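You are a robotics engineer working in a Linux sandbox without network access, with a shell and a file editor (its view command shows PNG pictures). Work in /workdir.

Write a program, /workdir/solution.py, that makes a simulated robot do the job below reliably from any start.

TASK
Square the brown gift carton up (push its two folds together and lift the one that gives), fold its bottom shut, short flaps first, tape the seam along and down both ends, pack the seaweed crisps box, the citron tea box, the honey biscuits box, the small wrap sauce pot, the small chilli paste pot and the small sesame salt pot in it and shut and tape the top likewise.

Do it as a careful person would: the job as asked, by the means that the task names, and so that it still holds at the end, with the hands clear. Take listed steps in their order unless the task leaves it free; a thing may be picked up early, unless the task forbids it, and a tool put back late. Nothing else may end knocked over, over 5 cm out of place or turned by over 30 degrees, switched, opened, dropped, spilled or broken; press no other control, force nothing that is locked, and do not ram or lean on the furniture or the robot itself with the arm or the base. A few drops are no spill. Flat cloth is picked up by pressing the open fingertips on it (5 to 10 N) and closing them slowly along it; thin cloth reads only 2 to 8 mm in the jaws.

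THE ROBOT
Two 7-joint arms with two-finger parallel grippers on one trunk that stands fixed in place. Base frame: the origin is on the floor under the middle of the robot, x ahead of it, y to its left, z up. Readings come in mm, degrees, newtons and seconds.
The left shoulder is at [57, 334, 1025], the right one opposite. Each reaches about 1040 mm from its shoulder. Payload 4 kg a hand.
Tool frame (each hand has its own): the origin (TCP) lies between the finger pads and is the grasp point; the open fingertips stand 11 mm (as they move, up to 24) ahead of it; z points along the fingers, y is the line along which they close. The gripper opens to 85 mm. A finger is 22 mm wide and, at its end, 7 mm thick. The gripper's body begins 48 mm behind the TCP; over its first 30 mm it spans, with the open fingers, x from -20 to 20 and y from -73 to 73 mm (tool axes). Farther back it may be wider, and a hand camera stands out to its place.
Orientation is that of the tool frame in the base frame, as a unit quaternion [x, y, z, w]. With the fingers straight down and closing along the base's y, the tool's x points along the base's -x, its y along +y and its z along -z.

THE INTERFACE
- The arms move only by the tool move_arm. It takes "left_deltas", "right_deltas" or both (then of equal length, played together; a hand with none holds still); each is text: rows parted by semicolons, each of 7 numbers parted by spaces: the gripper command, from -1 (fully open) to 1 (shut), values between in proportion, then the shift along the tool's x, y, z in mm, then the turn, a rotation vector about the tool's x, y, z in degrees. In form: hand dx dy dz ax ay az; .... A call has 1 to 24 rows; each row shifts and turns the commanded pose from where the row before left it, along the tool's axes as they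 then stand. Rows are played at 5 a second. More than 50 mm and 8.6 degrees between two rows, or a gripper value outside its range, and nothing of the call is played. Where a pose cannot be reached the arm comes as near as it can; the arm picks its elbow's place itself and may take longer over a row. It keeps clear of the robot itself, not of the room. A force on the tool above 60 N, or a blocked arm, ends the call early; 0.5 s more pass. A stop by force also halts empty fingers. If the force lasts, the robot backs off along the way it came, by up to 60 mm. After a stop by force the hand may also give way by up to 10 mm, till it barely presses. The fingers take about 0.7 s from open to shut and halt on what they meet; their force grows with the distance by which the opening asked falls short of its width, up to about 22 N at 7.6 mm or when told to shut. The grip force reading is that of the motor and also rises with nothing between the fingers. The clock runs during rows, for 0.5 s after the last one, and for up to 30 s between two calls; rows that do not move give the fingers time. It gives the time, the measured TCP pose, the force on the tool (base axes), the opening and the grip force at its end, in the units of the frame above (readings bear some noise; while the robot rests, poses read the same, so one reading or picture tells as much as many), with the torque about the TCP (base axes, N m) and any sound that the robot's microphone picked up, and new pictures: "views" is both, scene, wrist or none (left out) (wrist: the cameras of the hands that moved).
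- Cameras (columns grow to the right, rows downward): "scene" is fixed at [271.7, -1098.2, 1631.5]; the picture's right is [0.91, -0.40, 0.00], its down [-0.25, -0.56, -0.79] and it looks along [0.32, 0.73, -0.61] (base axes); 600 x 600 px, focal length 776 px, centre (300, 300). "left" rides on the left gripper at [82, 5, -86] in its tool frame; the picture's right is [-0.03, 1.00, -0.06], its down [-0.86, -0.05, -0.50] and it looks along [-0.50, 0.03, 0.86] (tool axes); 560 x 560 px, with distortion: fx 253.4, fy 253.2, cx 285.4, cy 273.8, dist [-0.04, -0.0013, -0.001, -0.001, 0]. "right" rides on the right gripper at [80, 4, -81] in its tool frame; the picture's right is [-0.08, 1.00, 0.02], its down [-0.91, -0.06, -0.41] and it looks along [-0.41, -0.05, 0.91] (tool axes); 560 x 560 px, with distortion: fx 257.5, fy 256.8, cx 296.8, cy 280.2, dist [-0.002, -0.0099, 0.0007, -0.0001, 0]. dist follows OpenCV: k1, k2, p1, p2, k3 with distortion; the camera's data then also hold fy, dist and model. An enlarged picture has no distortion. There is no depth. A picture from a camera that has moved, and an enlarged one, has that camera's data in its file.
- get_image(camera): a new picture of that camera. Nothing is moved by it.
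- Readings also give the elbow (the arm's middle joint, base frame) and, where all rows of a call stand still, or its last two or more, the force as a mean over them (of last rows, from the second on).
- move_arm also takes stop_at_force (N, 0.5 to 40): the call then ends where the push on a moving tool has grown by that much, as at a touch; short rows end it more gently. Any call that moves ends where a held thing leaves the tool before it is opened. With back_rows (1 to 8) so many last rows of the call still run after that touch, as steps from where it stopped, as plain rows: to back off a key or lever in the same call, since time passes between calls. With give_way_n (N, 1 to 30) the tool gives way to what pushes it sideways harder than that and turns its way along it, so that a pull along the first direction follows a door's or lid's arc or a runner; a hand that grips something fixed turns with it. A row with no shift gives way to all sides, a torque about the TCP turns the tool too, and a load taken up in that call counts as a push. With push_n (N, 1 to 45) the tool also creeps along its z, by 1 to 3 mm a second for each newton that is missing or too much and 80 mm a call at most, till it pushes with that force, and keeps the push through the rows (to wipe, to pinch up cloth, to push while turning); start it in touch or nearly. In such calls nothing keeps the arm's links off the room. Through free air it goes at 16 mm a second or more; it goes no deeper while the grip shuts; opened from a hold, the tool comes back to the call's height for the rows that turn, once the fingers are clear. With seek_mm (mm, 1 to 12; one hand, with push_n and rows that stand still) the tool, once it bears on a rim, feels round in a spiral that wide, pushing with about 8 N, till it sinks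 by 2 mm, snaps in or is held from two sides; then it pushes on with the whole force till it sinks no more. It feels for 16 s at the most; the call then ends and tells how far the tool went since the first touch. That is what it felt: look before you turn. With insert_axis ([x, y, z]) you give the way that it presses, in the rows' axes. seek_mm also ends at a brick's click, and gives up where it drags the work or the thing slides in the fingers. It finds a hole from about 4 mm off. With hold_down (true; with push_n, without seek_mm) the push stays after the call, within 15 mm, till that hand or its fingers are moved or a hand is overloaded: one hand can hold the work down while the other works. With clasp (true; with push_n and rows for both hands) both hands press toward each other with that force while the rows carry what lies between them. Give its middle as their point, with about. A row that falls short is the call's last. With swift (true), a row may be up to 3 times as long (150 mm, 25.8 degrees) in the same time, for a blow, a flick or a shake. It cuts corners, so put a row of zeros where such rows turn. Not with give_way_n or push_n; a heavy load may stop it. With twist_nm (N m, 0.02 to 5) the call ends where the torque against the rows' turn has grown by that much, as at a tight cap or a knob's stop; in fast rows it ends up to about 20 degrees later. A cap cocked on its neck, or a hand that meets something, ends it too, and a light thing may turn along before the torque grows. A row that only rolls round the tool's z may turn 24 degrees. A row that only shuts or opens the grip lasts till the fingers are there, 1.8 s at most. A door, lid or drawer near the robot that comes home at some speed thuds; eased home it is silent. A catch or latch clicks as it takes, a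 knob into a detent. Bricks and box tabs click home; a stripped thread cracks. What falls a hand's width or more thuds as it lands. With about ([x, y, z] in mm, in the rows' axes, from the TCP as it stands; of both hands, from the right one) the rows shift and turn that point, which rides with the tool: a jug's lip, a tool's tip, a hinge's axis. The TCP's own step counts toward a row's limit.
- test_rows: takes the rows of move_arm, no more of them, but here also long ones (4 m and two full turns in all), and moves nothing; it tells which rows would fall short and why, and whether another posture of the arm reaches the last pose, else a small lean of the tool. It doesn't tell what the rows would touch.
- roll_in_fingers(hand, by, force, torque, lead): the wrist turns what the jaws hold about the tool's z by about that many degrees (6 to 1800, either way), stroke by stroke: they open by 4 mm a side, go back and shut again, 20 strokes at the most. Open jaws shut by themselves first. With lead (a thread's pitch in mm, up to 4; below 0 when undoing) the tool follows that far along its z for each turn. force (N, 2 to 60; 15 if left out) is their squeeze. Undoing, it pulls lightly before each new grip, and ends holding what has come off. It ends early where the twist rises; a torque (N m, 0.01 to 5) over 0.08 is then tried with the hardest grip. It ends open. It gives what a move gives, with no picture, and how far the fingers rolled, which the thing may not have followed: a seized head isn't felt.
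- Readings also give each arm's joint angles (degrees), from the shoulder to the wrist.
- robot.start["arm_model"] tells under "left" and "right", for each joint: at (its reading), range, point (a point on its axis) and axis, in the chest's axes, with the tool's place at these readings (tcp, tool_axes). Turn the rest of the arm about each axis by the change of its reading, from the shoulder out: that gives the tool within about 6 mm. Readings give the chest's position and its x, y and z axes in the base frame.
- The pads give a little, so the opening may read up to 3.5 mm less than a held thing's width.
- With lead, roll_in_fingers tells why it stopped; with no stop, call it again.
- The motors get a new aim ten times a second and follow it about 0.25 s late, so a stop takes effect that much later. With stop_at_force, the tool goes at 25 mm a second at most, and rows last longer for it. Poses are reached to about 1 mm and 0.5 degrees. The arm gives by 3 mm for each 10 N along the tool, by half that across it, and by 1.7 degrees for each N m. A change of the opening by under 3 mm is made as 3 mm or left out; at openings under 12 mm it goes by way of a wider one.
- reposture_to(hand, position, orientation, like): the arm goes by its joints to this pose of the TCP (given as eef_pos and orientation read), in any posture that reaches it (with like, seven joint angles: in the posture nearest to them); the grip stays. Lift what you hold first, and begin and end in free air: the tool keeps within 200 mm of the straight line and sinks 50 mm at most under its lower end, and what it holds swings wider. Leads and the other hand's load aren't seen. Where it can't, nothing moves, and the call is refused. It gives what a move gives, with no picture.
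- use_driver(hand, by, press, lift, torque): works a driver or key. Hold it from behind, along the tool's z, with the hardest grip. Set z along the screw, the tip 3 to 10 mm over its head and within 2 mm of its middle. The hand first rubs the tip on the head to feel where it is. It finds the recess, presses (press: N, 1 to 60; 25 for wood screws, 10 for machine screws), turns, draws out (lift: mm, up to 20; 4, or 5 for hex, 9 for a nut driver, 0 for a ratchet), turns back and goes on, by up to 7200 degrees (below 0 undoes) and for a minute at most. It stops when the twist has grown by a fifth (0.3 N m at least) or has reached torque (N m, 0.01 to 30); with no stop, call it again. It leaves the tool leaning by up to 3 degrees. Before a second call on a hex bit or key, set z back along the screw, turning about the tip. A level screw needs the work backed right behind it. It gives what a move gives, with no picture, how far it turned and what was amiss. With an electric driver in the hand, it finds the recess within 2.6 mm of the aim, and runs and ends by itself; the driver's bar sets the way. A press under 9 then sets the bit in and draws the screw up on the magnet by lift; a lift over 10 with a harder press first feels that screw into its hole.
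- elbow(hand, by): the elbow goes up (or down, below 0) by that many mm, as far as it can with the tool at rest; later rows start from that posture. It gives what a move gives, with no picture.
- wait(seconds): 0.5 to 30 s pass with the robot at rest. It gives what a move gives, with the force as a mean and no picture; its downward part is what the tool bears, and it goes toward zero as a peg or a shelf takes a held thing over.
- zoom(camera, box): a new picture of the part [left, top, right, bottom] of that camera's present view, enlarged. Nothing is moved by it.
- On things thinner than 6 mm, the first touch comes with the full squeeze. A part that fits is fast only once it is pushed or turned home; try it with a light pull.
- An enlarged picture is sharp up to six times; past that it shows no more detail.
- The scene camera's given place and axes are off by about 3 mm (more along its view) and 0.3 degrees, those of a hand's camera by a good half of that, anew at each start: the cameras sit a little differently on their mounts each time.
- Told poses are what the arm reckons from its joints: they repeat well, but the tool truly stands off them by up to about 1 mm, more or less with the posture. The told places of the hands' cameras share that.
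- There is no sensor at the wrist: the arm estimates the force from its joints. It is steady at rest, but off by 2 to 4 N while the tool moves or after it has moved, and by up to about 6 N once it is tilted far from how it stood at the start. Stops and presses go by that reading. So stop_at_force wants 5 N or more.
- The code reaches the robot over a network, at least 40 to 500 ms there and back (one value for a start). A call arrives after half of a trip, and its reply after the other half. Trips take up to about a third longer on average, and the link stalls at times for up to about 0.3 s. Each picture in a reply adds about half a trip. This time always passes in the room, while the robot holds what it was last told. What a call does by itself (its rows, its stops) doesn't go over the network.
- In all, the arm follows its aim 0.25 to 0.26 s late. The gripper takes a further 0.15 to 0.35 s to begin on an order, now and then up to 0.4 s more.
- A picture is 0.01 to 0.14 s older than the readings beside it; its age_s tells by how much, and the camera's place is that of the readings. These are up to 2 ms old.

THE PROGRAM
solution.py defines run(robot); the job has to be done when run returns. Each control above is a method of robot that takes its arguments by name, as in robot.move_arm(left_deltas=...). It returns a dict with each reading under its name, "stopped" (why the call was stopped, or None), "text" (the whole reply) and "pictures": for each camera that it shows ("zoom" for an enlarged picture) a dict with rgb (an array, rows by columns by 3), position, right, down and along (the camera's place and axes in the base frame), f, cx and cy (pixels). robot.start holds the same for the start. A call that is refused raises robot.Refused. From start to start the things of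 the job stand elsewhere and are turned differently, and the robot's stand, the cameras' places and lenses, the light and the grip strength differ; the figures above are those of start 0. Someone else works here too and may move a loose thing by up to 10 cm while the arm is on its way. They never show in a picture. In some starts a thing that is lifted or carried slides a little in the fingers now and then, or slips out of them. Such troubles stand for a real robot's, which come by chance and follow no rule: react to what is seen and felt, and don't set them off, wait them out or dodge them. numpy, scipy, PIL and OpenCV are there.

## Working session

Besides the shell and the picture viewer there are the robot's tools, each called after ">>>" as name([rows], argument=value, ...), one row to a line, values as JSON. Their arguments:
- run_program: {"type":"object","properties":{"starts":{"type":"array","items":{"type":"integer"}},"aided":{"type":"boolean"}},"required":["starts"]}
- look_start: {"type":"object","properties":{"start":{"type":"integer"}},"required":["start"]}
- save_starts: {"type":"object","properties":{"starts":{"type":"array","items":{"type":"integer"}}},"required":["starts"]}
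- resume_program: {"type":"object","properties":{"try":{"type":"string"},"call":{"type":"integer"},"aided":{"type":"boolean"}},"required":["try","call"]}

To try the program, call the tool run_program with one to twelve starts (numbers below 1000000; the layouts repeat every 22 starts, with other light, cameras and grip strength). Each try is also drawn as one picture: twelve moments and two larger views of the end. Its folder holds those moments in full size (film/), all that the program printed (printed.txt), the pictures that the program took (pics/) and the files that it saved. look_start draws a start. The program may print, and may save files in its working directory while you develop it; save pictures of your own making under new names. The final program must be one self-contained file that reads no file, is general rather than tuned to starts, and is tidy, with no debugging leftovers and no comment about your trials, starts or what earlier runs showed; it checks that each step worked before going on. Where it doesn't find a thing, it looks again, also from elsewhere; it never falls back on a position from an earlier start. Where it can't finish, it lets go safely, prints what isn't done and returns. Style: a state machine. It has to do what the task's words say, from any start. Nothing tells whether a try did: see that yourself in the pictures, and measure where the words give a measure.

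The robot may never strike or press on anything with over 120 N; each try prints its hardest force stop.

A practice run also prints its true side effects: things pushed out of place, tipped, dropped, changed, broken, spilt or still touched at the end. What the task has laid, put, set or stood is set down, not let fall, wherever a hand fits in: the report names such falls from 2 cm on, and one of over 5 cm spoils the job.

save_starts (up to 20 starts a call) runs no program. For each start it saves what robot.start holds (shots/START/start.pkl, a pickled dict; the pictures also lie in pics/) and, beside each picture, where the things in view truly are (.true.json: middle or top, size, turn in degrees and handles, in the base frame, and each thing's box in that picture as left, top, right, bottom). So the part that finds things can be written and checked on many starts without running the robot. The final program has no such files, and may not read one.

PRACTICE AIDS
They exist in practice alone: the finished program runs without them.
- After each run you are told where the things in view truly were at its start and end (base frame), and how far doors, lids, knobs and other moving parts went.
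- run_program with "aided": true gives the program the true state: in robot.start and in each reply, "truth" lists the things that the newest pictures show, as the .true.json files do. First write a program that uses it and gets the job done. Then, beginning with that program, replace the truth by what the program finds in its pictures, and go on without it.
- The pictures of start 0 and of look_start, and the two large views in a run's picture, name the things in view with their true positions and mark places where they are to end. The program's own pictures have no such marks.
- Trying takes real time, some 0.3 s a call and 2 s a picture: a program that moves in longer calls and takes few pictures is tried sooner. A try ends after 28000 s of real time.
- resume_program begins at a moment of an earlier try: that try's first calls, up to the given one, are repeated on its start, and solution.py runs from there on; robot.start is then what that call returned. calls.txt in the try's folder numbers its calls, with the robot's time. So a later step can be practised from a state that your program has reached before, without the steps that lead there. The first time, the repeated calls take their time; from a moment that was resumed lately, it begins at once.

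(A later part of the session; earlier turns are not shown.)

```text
truly, parts that move: brown gift carton left bottom flap turns from 90 (shut) to 0 (open) degrees: 0 at the start, 0 to 91.5 on the way, 89.7 at the end; brown gift carton front bottom flap turns from 90 (shut) to 0 (open) degrees: 0 at the start, 0 to 90.3 on the way, 90 at the end; brown gift carton left wall turns from 90 (shut) to 0 (open) degrees: 2 at the start, 2 to 91.1 on the way, 88 at the end; brown gift carton back bottom flap turns from 90 (shut) to 0 (open) degrees: 0 at the start, 0 to 90.3 on the way, 90 at the end; brown gift carton right bottom flap turns from 90 (shut) to 0 (open) degrees: -0 at the start, -0 to 91.4 on the way, 89.7 at the end; brown gift carton left top flap turns from 90 (shut) to 0 (open) degrees: 0 at the start, 0 to 91.7 on the way, 90 at the end; brown gift carton back wall turns from 90 (shut) to 0 (open) degrees: 178 at the start, 45 to 178 on the way, 92 at the end; brown gift carton right top flap turns from 90 (shut) to 0 (open) degrees: -0 at the start, -0 to 91.3 on the way, 90 at the end
Trouble in stow_gun: the right hand has lost what it held
Trouble in lay_gun_down: the right hand has lost what it held
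The carton is packed, shut and taped.

start 113: the program ran to its end; ended at 1372 s after 523 calls; force stops 0; side effects: none; picture: runs/077_start113/film.png
truly, at the start (base frame, mm): brown gift carton middle [630.0, -364.0, 735.0], turned -102.0 degrees; seaweed crisps box middle [736.0, -89.0, 755.0], turned -132.0 degrees; brown gift carton inside top [591.0, -356.0, 817.0], turned -102.0 degrees; citron tea box middle [691.0, -151.0, 755.0], turned 145.0 degrees; honey biscuits box middle [761.0, -8.0, 755.0], turned -25.0 degrees; small wrap sauce pot middle [692.0, 34.0, 755.0], turned -154.0 degrees; small chilli paste pot middle [629.0, -97.0, 755.0], turned 115.0 degrees; small sesame salt pot middle [650.0, -27.0, 755.0], turned 130.0 degrees; brown gift carton front bottom flap middle [546.0, -347.0, 735.0], turned to 0.0 degrees (shut 90.0, open 0.0); brown gift carton left bottom flap middle [555.0, -323.0, 742.0], turned to 0.0 degrees (shut 90.0, open 0.0); brown gift carton back bottom flap middle [513.0, -503.0, 744.0], turned to 0.0 degrees (shut 90.0, open 0.0); brown gift carton left wall middle [635.0, -340.0, 742.0], turned to 2.0 degrees (shut 90.0, open 0.0); brown gift carton back wall middle [597.0, -521.0, 744.0], turned to 178.0 degrees (shut 90.0, open 0.0); brown gift carton left top flap middle [716.0, -356.0, 742.0], turned to 0.0 degrees (shut 90.0, open 0.0); brown gift carton front top flap middle [715.0, -382.0, 735.0], turned to 0.0 degrees (shut 90.0, open 0.0); brown gift carton back top flap middle [682.0, -538.0, 744.0], turned to 0.0 degrees (shut 90.0, open 0.0)
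truly, at the end (base frame, mm): brown gift carton middle [675.0, -384.0, 780.0], turned -93.0 degrees; seaweed crisps box middle [595.0, -323.0, 794.0], turned -3.0 degrees; brown gift carton inside top [593.0, -380.0, 741.0], turned -93.0 degrees; citron tea box middle [593.0, -379.0, 792.0], turned 178.0 degrees; honey biscuits box middle [590.0, -448.0, 794.0], turned 176.0 degrees; small wrap sauce pot middle [590.0, -443.0, 758.0], turned 134.0 degrees; small chilli paste pot middle [592.0, -384.0, 756.0], turned 57.0 degrees; small sesame salt pot middle [595.0, -325.0, 758.0], turned 107.0 degrees; brown gift carton right top flap middle [588.0, -448.0, 822.0], turned to 90.0 degrees (shut 90.0, open 0.0); brown gift carton back top flap middle [552.0, -383.0, 826.0], turned to 90.3 degrees (shut 90.0, open 0.0); brown gift carton right wall middle [587.0, -489.0, 780.0], turned to 88.0 degrees (shut 90.0, open 0.0); brown gift carton back wall middle [511.0, -381.0, 780.0], turned to 92.0 degrees (shut 90.0, open 0.0); brown gift carton front top flap middle [634.0, -382.0, 826.0], turned to 90.2 degrees (shut 90.0, open 0.0); brown gift carton left top flap middle [598.0, -316.0, 822.0], turned to 90.0 degrees (shut 90.0, open 0.0); brown gift carton back bottom flap middle [552.0, -383.0, 735.0], turned to 90.0 degrees (shut 90.0, open 0.0); brown gift carton left wall middle [599.0, -276.0, 780.0], turned to 88.0 degrees (shut 90.0, open 0.0)
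truly, parts that move: brown gift carton front bottom flap turns from 90 (shut) to 0 (open) degrees: 0 at the start, -0.2 to 90.1 on the way, 90 at the end; brown gift carton left bottom flap turns from 90 (shut) to 0 (open) degrees: 0 at the start, 0 to 91.5 on the way, 89.7 at the end; brown gift carton back bottom flap turns from 90 (shut) to 0 (open) degrees: 0 at the start, 0 to 90.3 on the way, 90 at the end; brown gift carton left wall turns from 90 (shut) to 0 (open) degrees: 2 at the start, 2 to 91.4 on the way, 88 at the end; brown gift carton back wall turns from 90 (shut) to 0 (open) degrees: 178 at the start, 45 to 178 on the way, 92 at the end; brown gift carton left top flap turns from 90 (shut) to 0 (open) degrees: 0 at the start, 0 to 92.8 on the way, 90 at the end; brown gift carton front top flap turns from 90 (shut) to 0 (open) degrees: 0 at the start, 0 to 90.3 on the way, 90.2 at the end; brown gift carton back top flap turns from 90 (shut) to 0 (open) degrees: 0 at the start, -0.2 to 90.3 on the way, 90.3 at the end
Trouble in pack: the box is not properly between the fingers
The carton is packed, shut and taped.

start 114: the program ran to its end; ended at 1309 s after 582 calls; force stops 0; side effects: none; picture: runs/077_start114/film.png
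truly, at the start (base frame, mm): brown gift carton middle [707.0, -177.0, 739.0], turned -115.0 degrees; seaweed crisps box middle [648.0, 124.0, 759.0], turned 72.0 degrees; brown gift carton inside top [671.0, -160.0, 821.0], turned -115.0 degrees; citron tea box middle [826.0, 124.0, 759.0], turned 170.0 degrees; honey biscuits box middle [735.0, 111.0, 759.0], turned 77.0 degrees; small wrap sauce pot middle [718.0, 37.0, 759.0], turned -138.0 degrees; small chilli paste pot middle [793.0, 10.0, 759.0], turned 89.0 degrees; small sesame salt pot middle [651.0, 42.0, 759.0], turned 96.0 degrees; brown gift carton back bottom flap middle [561.0, -285.0, 749.0], turned to 0.0 degrees (shut 90.0, open 0.0); brown gift carton right bottom flap middle [554.0, -310.0, 742.0], turned to -0.0 degrees (shut 90.0, open 0.0); brown gift carton front bottom flap middle [628.0, -140.0, 739.0], turned to 0.0 degrees (shut 90.0, open 0.0); brown gift carton left bottom flap middle [643.0, -119.0, 746.0], turned to 0.0 degrees (shut 90.0, open 0.0); brown gift carton back wall middle [639.0, -322.0, 749.0], turned to 178.0 degrees (shut 90.0, open 0.0); brown gift carton right wall middle [628.0, -345.0, 742.0], turned to 2.0 degrees (shut 90.0, open 0.0); brown gift carton left wall middle [717.0, -154.0, 746.0], turned to 2.0 degrees (shut 90.0, open 0.0); brown gift carton back top flap middle [717.0, -358.0, 749.0], turned to 0.0 degrees (shut 90.0, open 0.0)
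truly, at the end (base frame, mm): brown gift carton middle [749.0, -233.0, 785.0], turned -92.0 degrees; seaweed crisps box middle [670.0, -172.0, 798.0], turned 177.0 degrees; brown gift carton inside top [667.0, -230.0, 745.0], turned -92.0 degrees; citron tea box middle [666.0, -292.0, 798.0], turned 177.0 degrees; honey biscuits box middle [667.0, -231.0, 795.0], turned 177.0 degrees; small wrap sauce pot middle [669.0, -170.0, 762.0], turned -90.0 degrees; small sesame salt pot middle [665.0, -292.0, 762.0], turned -59.0 degrees; brown gift carton right top flap middle [663.0, -298.0, 826.0], turned to 90.0 degrees (shut 90.0, open 0.0); brown gift carton right wall middle [663.0, -339.0, 785.0], turned to 88.0 degrees (shut 90.0, open 0.0); brown gift carton back top flap middle [626.0, -234.0, 830.0], turned to 90.3 degrees (shut 90.0, open 0.0); red tape gun middle [715.0, -517.0, 766.0], turned 2.0 degrees; brown gift carton back wall middle [585.0, -232.0, 785.0], turned to 92.0 degrees (shut 90.0, open 0.0)
truly, parts that move: brown gift carton back bottom flap turns from 90 (shut) to 0 (open) degrees: 0 at the start, 0 to 90.3 on the way, 90 at the end; brown gift carton right bottom flap turns from 90 (shut) to 0 (open) degrees: -0 at the start, -0 to 91.2 on the way, 89.7 at the end; brown gift carton front bottom flap turns from 90 (shut) to 0 (open) degrees: 0 at the start, -0.5 to 90.2 on the way, 90 at the end; brown gift carton left bottom flap turns from 90 (shut) to 0 (open) degrees: 0 at the start, 0 to 91.3 on the way, 89.7 at the end; brown gift carton back wall turns from 90 (shut) to 0 (open) degrees: 178 at the start, 45 to 178 on the way, 92 at the end; brown gift carton right wall turns from 90 (shut) to 0 (open) degrees: 2 at the start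, 2 to 135 on the way, 88 at the end; brown gift carton left wall turns from 90 (shut) to 0 (open) degrees: 2 at the start, 2 to 90.8 on the way, 88 at the end; brown gift carton back top flap turns from 90 (shut) to 0 (open) degrees: 0 at the start, 0 to 90.3 on the way, 90.3 at the end
Trouble in pack: the box has not come up with the hand
The carton is packed, shut and taped.

start 115: the program ran to its end; ended at 1391 s after 529 calls; force stops 0; side effects: none; picture: runs/077_start115/film.png
truly, at the start (base frame, mm): brown gift carton middle [667.0, -29.0, 733.0], turned -75.0 degrees; seaweed crisps box middle [733.0, 252.0, 753.0], turned -114.0 degrees; brown gift carton inside top [629.0, -39.0, 814.0], turned -75.0 degrees; citron tea box middle [689.0, 304.0, 753.0], turned -125.0 degrees; honey biscuits box middle [629.0, 355.0, 753.0], turned -125.0 degrees; small wrap sauce pot middle [563.0, 309.0, 753.0], turned 130.0 degrees; small chilli paste pot middle [667.0, 198.0, 753.0], turned 165.0 degrees; small sesame salt pot middle [613.0, 255.0, 753.0], turned 48.0 degrees; brown gift carton left bottom flap middle [581.0, -26.0, 739.0], turned to 0.0 degrees (shut 90.0, open 0.0); brown gift carton front bottom flap middle [584.0, -51.0, 733.0], turned to 0.0 degrees (shut 90.0, open 0.0); goods tray middle [657.0, 274.0, 737.0], turned -137.0 degrees; brown gift carton left wall middle [661.0, -5.0, 739.0], turned to 2.0 degrees (shut 90.0, open 0.0); brown gift carton back bottom flap middle [625.0, -206.0, 742.0], turned to 0.0 degrees (shut 90.0, open 0.0)
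truly, at the end (base frame, mm): brown gift carton middle [757.0, -150.0, 778.0], turned -87.0 degrees; seaweed crisps box middle [676.0, -160.0, 790.0], turned -177.0 degrees; brown gift carton inside top [676.0, -154.0, 739.0], turned -87.0 degrees; citron tea box middle [672.0, -97.0, 792.0], turned -177.0 degrees; honey biscuits box middle [678.0, -218.0, 792.0], turned -177.0 degrees; small wrap sauce pot middle [679.0, -217.0, 756.0], turned -7.0 degrees; small chilli paste pot middle [675.0, -156.0, 754.0], turned 41.0 degrees; small sesame salt pot middle [672.0, -96.0, 756.0], turned 71.0 degrees
truly, parts that move: brown gift carton left bottom flap turns from 90 (shut) to 0 (open) degrees: 0 at the start, 0 to 91.9 on the way, 89.7 at the end; brown gift carton front bottom flap turns from 90 (shut) to 0 (open) degrees: 0 at the start, -0.4 to 90.3 on the way, 90 at the end; brown gift carton left wall turns from 90 (shut) to 0 (open) degrees: 2 at the start, 2 to 90.5 on the way, 88 at the end; brown gift carton back bottom flap turns from 90 (shut) to 0 (open) degrees: 0 at the start, 0 to 90.3 on the way, 90 at the end; brown gift carton right bottom flap turns from 90 (shut) to 0 (open) degrees: -0 at the start, -0 to 91.9 on the way, 89.7 at the end; brown gift carton back wall turns from 90 (shut) to 0 (open) degrees: 178 at the start, 45 to 178 on the way, 92 at the end; brown gift carton right wall turns from 90 (shut) to 0 (open) degrees: 2 at the start, 2 to 135 on the way, 88 at the end; brown gift carton back top flap turns from 90 (shut) to 0 (open) degrees: 0 at the start, 0 to 90.3 on the way, 90.3 at the end
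The carton is packed, shut and taped.

start 116: the program ran to its end; ended at 1257 s after 529 calls; force stops 0; side effects: none; picture: runs/077_start116/film.png
truly, at the start (base frame, mm): brown gift carton middle [652.0, -208.0, 746.0], turned -114.0 degrees; seaweed crisps box middle [686.0, 15.0, 767.0], turned 169.0 degrees; brown gift carton inside top [616.0, -192.0, 828.0], turned -114.0 degrees; citron tea box middle [705.0, 95.0, 767.0], turned 72.0 degrees; honey biscuits box middle [715.0, 174.0, 767.0], turned 158.0 degrees; small wrap sauce pot middle [633.0, 105.0, 767.0], turned -6.0 degrees; small chilli paste pot middle [620.0, 214.0, 767.0], turned -63.0 degrees; small sesame salt pot middle [609.0, 29.0, 767.0], turned 37.0 degrees; brown gift carton left bottom flap middle [587.0, -152.0, 753.0], turned to 0.0 degrees (shut 90.0, open 0.0); brown gift carton front bottom flap middle [573.0, -173.0, 746.0], turned to 0.0 degrees (shut 90.0, open 0.0); brown gift carton back bottom flap middle [509.0, -319.0, 756.0], turned to 0.0 degrees (shut 90.0, open 0.0); brown gift carton right bottom flap middle [502.0, -344.0, 749.0], turned to -0.0 degrees (shut 90.0, open 0.0); brown gift carton left wall middle [662.0, -185.0, 753.0], turned to 2.0 degrees (shut 90.0, open 0.0); goods tray middle [665.0, 112.0, 751.0], turned 171.0 degrees; brown gift carton back wall middle [587.0, -354.0, 756.0], turned to 178.0 degrees (shut 90.0, open 0.0); brown gift carton right wall middle [577.0, -377.0, 749.0], turned to 2.0 degrees (shut 90.0, open 0.0)
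truly, at the end (base frame, mm): brown gift carton middle [728.0, -254.0, 792.0], turned -92.0 degrees; seaweed crisps box middle [647.0, -257.0, 802.0], turned -1.0 degrees; brown gift carton inside top [646.0, -252.0, 752.0], turned -92.0 degrees; citron tea box middle [650.0, -196.0, 806.0], turned 179.0 degrees; honey biscuits box middle [648.0, -314.0, 806.0], turned -2.0 degrees; small wrap sauce pot middle [648.0, -194.0, 770.0], turned 98.0 degrees; small chilli paste pot middle [646.0, -318.0, 770.0], turned 130.0 degrees; small sesame salt pot middle [649.0, -254.0, 766.0], turned -41.0 degrees; red tape gun middle [591.0, -566.0, 774.0], turned 8.0 degrees; brown gift carton right top flap middle [643.0, -320.0, 834.0], turned to 90.0 degrees (shut 90.0, open 0.0); brown gift carton right wall middle [643.0, -361.0, 792.0], turned to 88.0 degrees (shut 90.0, open 0.0); brown gift carton back top flap middle [605.0, -256.0, 838.0], turned to 90.3 degrees (shut 90.0, open 0.0); brown gift carton back wall middle [564.0, -255.0, 792.0], turned to 92.0 degrees (shut 90.0, open 0.0); brown gift carton front top flap middle [687.0, -253.0, 838.0], turned to 90.3 degrees (shut 90.0, open 0.0)
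truly, parts that move: brown gift carton left bottom flap turns from 90 (shut) to 0 (open) degrees: 0 at the start, 0 to 92 on the way, 89.7 at the end; brown gift carton front bottom flap turns from 90 (shut) to 0 (open) degrees: 0 at the start, 0 to 90.3 on the way, 90 at the end; brown gift carton back bottom flap turns from 90 (shut) to 0 (open) degrees: 0 at the start, 0 to 90.3 on the way, 90 at the end; brown gift carton right bottom flap turns from 90 (shut) to 0 (open) degrees: -0 at the start, -0 to 91.8 on the way, 89.7 at the end; brown gift carton left wall turns from 90 (shut) to 0 (open) degrees: 2 at the start, 2 to 90.4 on the way, 88 at the end; brown gift carton back wall turns from 90 (shut) to 0 (open) degrees: 178 at the start, 45 to 178 on the way, 92 at the end; brown gift carton right wall turns from 90 (shut) to 0 (open) degrees: 2 at the start, 2 to 135 on the way, 88 at the end; brown gift carton right top flap turns from 90 (shut) to 0 (open) degrees: -0 at the start, -0 to 92.1 on the way, 90 at the end
Trouble in pack: the box is not properly between the fingers
The carton is packed, shut and taped.

start 117: the program ran to its end; ended at 1238 s after 535 calls; force stops 0; side effects: none; picture: runs/077_start117/film.png
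truly, at the start (base frame, mm): brown gift carton middle [610.0, -385.0, 743.0], turned -76.0 degrees; seaweed crisps box middle [621.0, 26.0, 763.0], turned -165.0 degrees; brown gift carton inside top [571.0, -394.0, 824.0], turned -76.0 degrees; citron tea box middle [737.0, -97.0, 763.0], turned -163.0 degrees; honey biscuits box middle [678.0, -36.0, 763.0], turned 167.0 degrees; small wrap sauce pot middle [800.0, -20.0, 763.0], turned 4.0 degrees; small chilli paste pot middle [694.0, 86.0, 763.0], turned 31.0 degrees; small sesame salt pot middle [732.0, 24.0, 763.0], turned -8.0 degrees; brown gift carton left bottom flap middle [524.0, -380.0, 749.0], turned to 0.0 degrees (shut 90.0, open 0.0); brown gift carton front bottom flap middle [526.0, -405.0, 743.0], turned to 0.0 degrees (shut 90.0, open 0.0); brown gift carton left wall middle [604.0, -360.0, 749.0], turned to 2.0 degrees (shut 90.0, open 0.0); goods tray middle [710.0, -5.0, 747.0], turned 43.0 degrees; brown gift carton left top flap middle [684.0, -341.0, 749.0], turned to 0.0 degrees (shut 90.0, open 0.0); brown gift carton front top flap middle [694.0, -364.0, 743.0], turned to 0.0 degrees (shut 90.0, open 0.0); brown gift carton back bottom flap middle [563.0, -560.0, 752.0], turned to 0.0 degrees (shut 90.0, open 0.0); brown gift carton back wall middle [647.0, -540.0, 752.0], turned to 178.0 degrees (shut 90.0, open 0.0)
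truly, at the end (base frame, mm): brown gift carton middle [732.0, -345.0, 788.0], turned -92.0 degrees; seaweed crisps box middle [649.0, -404.0, 802.0], turned -2.0 degrees; brown gift carton inside top [650.0, -341.0, 749.0], turned -92.0 degrees; citron tea box middle [651.0, -345.0, 798.0], turned 178.0 degrees; honey biscuits box middle [653.0, -287.0, 802.0], turned 177.0 degrees; small wrap sauce pot middle [651.0, -344.0, 762.0], turned -118.0 degrees; small chilli paste pot middle [649.0, -406.0, 766.0], turned -90.0 degrees; small sesame salt pot middle [653.0, -287.0, 766.0], turned 7.0 degrees; brown gift carton right top flap middle [646.0, -410.0, 830.0], turned to 90.0 degrees (shut 90.0, open 0.0); brown gift carton back top flap middle [609.0, -345.0, 834.0], turned to 90.2 degrees (shut 90.0, open 0.0); brown gift carton right wall middle [646.0, -451.0, 788.0], turned to 88.0 degrees (shut 90.0, open 0.0); brown gift carton back wall middle [568.0, -344.0, 788.0], turned to 92.0 degrees (shut 90.0, open 0.0); brown gift carton front top flap middle [691.0, -343.0, 834.0], turned to 90.3 degrees (shut 90.0, open 0.0); brown gift carton left top flap middle [654.0, -278.0, 830.0], turned to 90.0 degrees (shut 90.0, open 0.0); brown gift carton back bottom flap middle [609.0, -345.0, 743.0], turned to 90.0 degrees (shut 90.0, open 0.0)
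truly, parts that move: brown gift carton left bottom flap turns from 90 (shut) to 0 (open) degrees: 0 at the start, 0 to 92 on the way, 89.7 at the end; brown gift carton front bottom flap turns from 90 (shut) to 0 (open) degrees: 0 at the start, -0.8 to 90.3 on the way, 90 at the end; brown gift carton left wall turns from 90 (shut) to 0 (open) degrees: 2 at the start, 2 to 91.2 on the way, 88 at the end; brown gift carton left top flap turns from 90 (shut) to 0 (open) degrees: 0 at the start, 0 to 92.5 on the way, 90 at the end; brown gift carton front top flap turns from 90 (shut) to 0 (open) degrees: 0 at the start, 0 to 90.3 on the way, 90.3 at the end; brown gift carton back bottom flap turns from 90 (shut) to 0 (open) degrees: 0 at the start, 0 to 90.3 on the way, 90 at the end; brown gift carton back wall turns from 90 (shut) to 0 (open) degrees: 178 at the start, 45 to 178 on the way, 92 at the end; brown gift carton right bottom flap turns from 90 (shut) to 0 (open) degrees: -0 at the start, -0 to 91.6 on the way, 89.7 at the end
The carton is packed, shut and taped.

start 118: the program ran to its end; ended at 1308 s after 531 calls; force stops 0; side effects: none; picture: runs/077_start118/film.png
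truly, at the start (base frame, mm): brown gift carton middle [687.0, -163.0, 737.0], turned -72.0 degrees; seaweed crisps box middle [600.0, 79.0, 757.0], turned -58.0 degrees; brown gift carton inside top [649.0, -175.0, 819.0], turned -72.0 degrees; citron tea box middle [760.0, 137.0, 757.0], turned 104.0 degrees; honey biscuits box middle [676.0, 100.0, 757.0], turned -23.0 degrees; small wrap sauce pot middle [716.0, 214.0, 757.0], turned -25.0 degrees; small chilli paste pot middle [566.0, 147.0, 757.0], turned 158.0 degrees; small sesame salt pot middle [649.0, 175.0, 757.0], turned 66.0 degrees; brown gift carton left bottom flap middle [601.0, -164.0, 744.0], turned to 0.0 degrees (shut 90.0, open 0.0); brown gift carton front bottom flap middle [605.0, -189.0, 737.0], turned to 0.0 degrees (shut 90.0, open 0.0); brown gift carton left wall middle [679.0, -139.0, 744.0], turned to 2.0 degrees (shut 90.0, open 0.0); brown gift carton back bottom flap middle [654.0, -341.0, 747.0], turned to 0.0 degrees (shut 90.0, open 0.0); brown gift carton left top flap middle [757.0, -113.0, 744.0], turned to 0.0 degrees (shut 90.0, open 0.0); goods tray middle [672.0, 141.0, 741.0], turned 113.0 degrees; brown gift carton back wall middle [736.0, -315.0, 747.0], turned to 178.0 degrees (shut 90.0, open 0.0); brown gift carton front top flap middle [769.0, -136.0, 737.0], turned to 0.0 degrees (shut 90.0, open 0.0)
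truly, at the end (base frame, mm): brown gift carton middle [743.0, -215.0, 783.0], turned -92.0 degrees; seaweed crisps box middle [660.0, -216.0, 793.0], turned 0.0 degrees; brown gift carton inside top [662.0, -212.0, 743.0], turned -92.0 degrees; citron tea box middle [659.0, -272.0, 797.0], turned -3.0 degrees; honey biscuits box middle [662.0, -154.0, 797.0], turned -2.0 degrees; small wrap sauce pot middle [658.0, -279.0, 761.0], turned -21.0 degrees; small chilli paste pot middle [661.0, -215.0, 757.0], turned -68.0 degrees; small sesame salt pot middle [662.0, -153.0, 761.0], turned 96.0 degrees; brown gift carton right top flap middle [658.0, -281.0, 825.0], turned to 90.0 degrees (shut 90.0, open 0.0); brown gift carton right wall middle [658.0, -322.0, 783.0], turned to 88.0 degrees (shut 90.0, open 0.0); brown gift carton back top flap middle [620.0, -216.0, 828.0], turned to 90.3 degrees (shut 90.0, open 0.0)
truly, parts that move: brown gift carton left bottom flap turns from 90 (shut) to 0 (open) degrees: 0 at the start, 0 to 92.2 on the way, 89.7 at the end; brown gift carton front bottom flap turns from 90 (shut) to 0 (open) degrees: 0 at the start, -0.9 to 90.3 on the way, 90 at the end; brown gift carton left wall turns from 90 (shut) to 0 (open) degrees: 2 at the start, 2 to 90.9 on the way, 88 at the end; brown gift carton back bottom flap turns from 90 (shut) to 0 (open) degrees: 0 at the start, 0 to 90.3 on the way, 90 at the end; brown gift carton left top flap turns from 90 (shut) to 0 (open) degrees: 0 at the start, 0 to 93.2 on the way, 90 at the end; brown gift carton back wall turns from 90 (shut) to 0 (open) degrees: 178 at the start, 45 to 178 on the way, 92 at the end; brown gift carton front top flap turns from 90 (shut) to 0 (open) degrees: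 0 at the start, -0.7 to 90.3 on the way, 90.3 at the end; brown gift carton back top flap turns from 90 (shut) to 0 (open) degrees: 0 at the start, 0 to 90.3 on the way, 90.3 at the end
The carton is packed, shut and taped.

start 119: the program ran to its end; ended at 1311 s after 519 calls; force stops 0; side effects: none; picture: runs/077_start119/film.png
truly, at the start (base frame, mm): brown gift carton middle [675.0, -173.0, 741.0], turned -97.0 degrees; seaweed crisps box middle [777.0, 211.0, 761.0], turned -18.0 degrees; brown gift carton inside top [636.0, -169.0, 822.0], turned -97.0 degrees; citron tea box middle [727.0, 53.0, 761.0], turned -28.0 degrees; honey biscuits box middle [749.0, 130.0, 761.0], turned -37.0 degrees; small wrap sauce pot middle [668.0, 153.0, 761.0], turned -44.0 degrees; small chilli paste pot middle [619.0, 62.0, 761.0], turned 106.0 degrees; small sesame salt pot middle [692.0, 221.0, 761.0], turned 54.0 degrees; brown gift carton left bottom flap middle [596.0, -139.0, 747.0], turned to 0.0 degrees (shut 90.0, open 0.0); brown gift carton front bottom flap middle [590.0, -163.0, 741.0], turned to 0.0 degrees (shut 90.0, open 0.0); brown gift carton left wall middle [678.0, -148.0, 747.0], turned to 2.0 degrees (shut 90.0, open 0.0); brown gift carton back bottom flap middle [570.0, -322.0, 750.0], turned to 0.0 degrees (shut 90.0, open 0.0); brown gift carton right bottom flap middle [571.0, -347.0, 744.0], turned to -0.0 degrees (shut 90.0, open 0.0); brown gift carton back wall middle [656.0, -332.0, 750.0], turned to 178.0 degrees (shut 90.0, open 0.0); brown gift carton left top flap middle [760.0, -158.0, 747.0], turned to 0.0 degrees (shut 90.0, open 0.0); brown gift carton front top flap middle [761.0, -184.0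, 741.0], turned to 0.0 degrees (shut 90.0, open 0.0)
truly, at the end (base frame, mm): brown gift carton middle [745.0, -224.0, 786.0], turned -92.0 degrees; seaweed crisps box middle [662.0, -284.0, 800.0], turned -2.0 degrees; brown gift carton inside top [663.0, -221.0, 747.0], turned -92.0 degrees; honey biscuits box middle [666.0, -161.0, 800.0], turned -2.0 degrees; small wrap sauce pot middle [661.0, -148.0, 764.0], turned 4.0 degrees; small chilli paste pot middle [663.0, -224.0, 760.0], turned -69.0 degrees; small sesame salt pot middle [663.0, -282.0, 764.0], turned 2.0 degrees; brown gift carton right top flap middle [660.0, -290.0, 828.0], turned to 90.0 degrees (shut 90.0, open 0.0); brown gift carton right wall middle [660.0, -331.0, 786.0], turned to 88.0 degrees (shut 90.0, open 0.0); red tape gun middle [700.0, -534.0, 768.0], turned -11.0 degrees; brown gift carton back top flap middle [622.0, -225.0, 832.0], turned to 90.3 degrees (shut 90.0, open 0.0); brown gift carton back wall middle [581.0, -224.0, 786.0], turned to 92.0 degrees (shut 90.0, open 0.0)
truly, parts that move: brown gift carton left bottom flap turns from 90 (shut) to 0 (open) degrees: 0 at the start, 0 to 91.8 on the way, 89.7 at the end; brown gift carton front bottom flap turns from 90 (shut) to 0 (open) degrees: 0 at the start, 0 to 90.3 on the way, 90 at the end; brown gift carton left wall turns from 90 (shut) to 0 (open) degrees: 2 at the start, 2 to 91.1 on the way, 88 at the end; brown gift carton back bottom flap turns from 90 (shut) to 0 (open) degrees: 0 at the start, 0 to 90.3 on the way, 90 at the end; brown gift carton right bottom flap turns from 90 (shut) to 0 (open) degrees: -0 at the start, -0 to 92 on the way, 89.7 at the end; brown gift carton back wall turns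 from 90 (shut) to 0 (open) degrees: 178 at the start, 45 to 178 on the way, 92 at the end; brown gift carton left top flap turns from 90 (shut) to 0 (open) degrees: 0 at the start, 0 to 93 on the way, 90 at the end; brown gift carton front top flap turns from 90 (shut) to 0 (open) degrees: 0 at the start, 0 to 90.3 on the way, 90.3 at the end
The carton is packed, shut and taped.

start 120: the program ran to its end; ended at 1207 s after 540 calls; force stops 0; side effects: none; picture: runs/077_start120/film.png
truly, at the start (base frame, mm): brown gift carton middle [675.0, -108.0, 734.0], turned -112.0 degrees; seaweed crisps box middle [807.0, 122.0, 754.0], turned 82.0 degrees; brown gift carton inside top [639.0, -94.0, 815.0], turned -112.0 degrees; citron tea box middle [652.0, 158.0, 754.0], turned 76.0 degrees; honey biscuits box middle [730.0, 124.0, 754.0], turned 165.0 degrees; small wrap sauce pot middle [632.0, 75.0, 754.0], turned -100.0 degrees; small chilli paste pot middle [791.0, 31.0, 754.0], turned 107.0 degrees; small sesame salt pot middle [704.0, 48.0, 754.0], turned -167.0 degrees; brown gift carton back bottom flap middle [536.0, -225.0, 743.0], turned to 0.0 degrees (shut 90.0, open 0.0); brown gift carton right bottom flap middle [530.0, -249.0, 737.0], turned to -0.0 degrees (shut 90.0, open 0.0); brown gift carton back wall middle [616.0, -257.0, 743.0], turned to 178.0 degrees (shut 90.0, open 0.0); brown gift carton front bottom flap middle [595.0, -76.0, 734.0], turned to 0.0 degrees (shut 90.0, open 0.0); brown gift carton left bottom flap middle [608.0, -54.0, 740.0], turned to 0.0 degrees (shut 90.0, open 0.0); brown gift carton right wall middle [606.0, -280.0, 737.0], turned to 2.0 degrees (shut 90.0, open 0.0); brown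 gift carton left wall middle [685.0, -85.0, 740.0], turned to 2.0 degrees (shut 90.0, open 0.0); brown gift carton back top flap middle [696.0, -289.0, 743.0], turned to 0.0 degrees (shut 90.0, open 0.0)
truly, at the end (base frame, mm): brown gift carton middle [719.0, -201.0, 779.0], turned -92.0 degrees; seaweed crisps box middle [637.0, -202.0, 789.0], turned -2.0 degrees; brown gift carton inside top [638.0, -198.0, 740.0], turned -92.0 degrees; citron tea box middle [636.0, -261.0, 793.0], turned -2.0 degrees; honey biscuits box middle [639.0, -142.0, 793.0], turned 178.0 degrees; small wrap sauce pot middle [636.0, -261.0, 757.0], turned 103.0 degrees; small sesame salt pot middle [639.0, -140.0, 757.0], turned -128.0 degrees; red tape gun middle [656.0, -485.0, 761.0], turned 2.0 degrees; brown gift carton right top flap middle [634.0, -267.0, 821.0], turned to 90.0 degrees (shut 90.0, open 0.0); brown gift carton right wall middle [634.0, -307.0, 779.0], turned to 88.0 degrees (shut 90.0, open 0.0); brown gift carton back top flap middle [596.0, -202.0, 825.0], turned to 90.3 degrees (shut 90.0, open 0.0)
truly, parts that move: brown gift carton back bottom flap turns from 90 (shut) to 0 (open) degrees: 0 at the start, 0 to 90.3 on the way, 90 at the end; brown gift carton right bottom flap turns from 90 (shut) to 0 (open) degrees: -0 at the start, -0 to 92.4 on the way, 89.7 at the end; brown gift carton back wall turns from 90 (shut) to 0 (open) degrees: 178 at the start, 45 to 178 on the way, 92 at the end; brown gift carton front bottom flap turns from 90 (shut) to 0 (open) degrees: 0 at the start, -0.5 to 90.3 on the way, 90 at the end; brown gift carton left bottom flap turns from 90 (shut) to 0 (open) degrees: 0 at the start, 0 to 91.9 on the way, 89.7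 at the end; brown gift carton right wall turns from 90 (shut) to 0 (open) degrees: 2 at the start, 2 to 135 on the way, 88 at the end; brown gift carton left wall turns from 90 (shut) to 0 (open) degrees: 2 at the start, 2 to 90.8 on the way, 88 at the end; brown gift carton back top flap turns from 90 (shut) to 0 (open) degrees: 0 at the start, 0 to 90.3 on the way, 90.3 at the end
The carton is packed, shut and taped.
```

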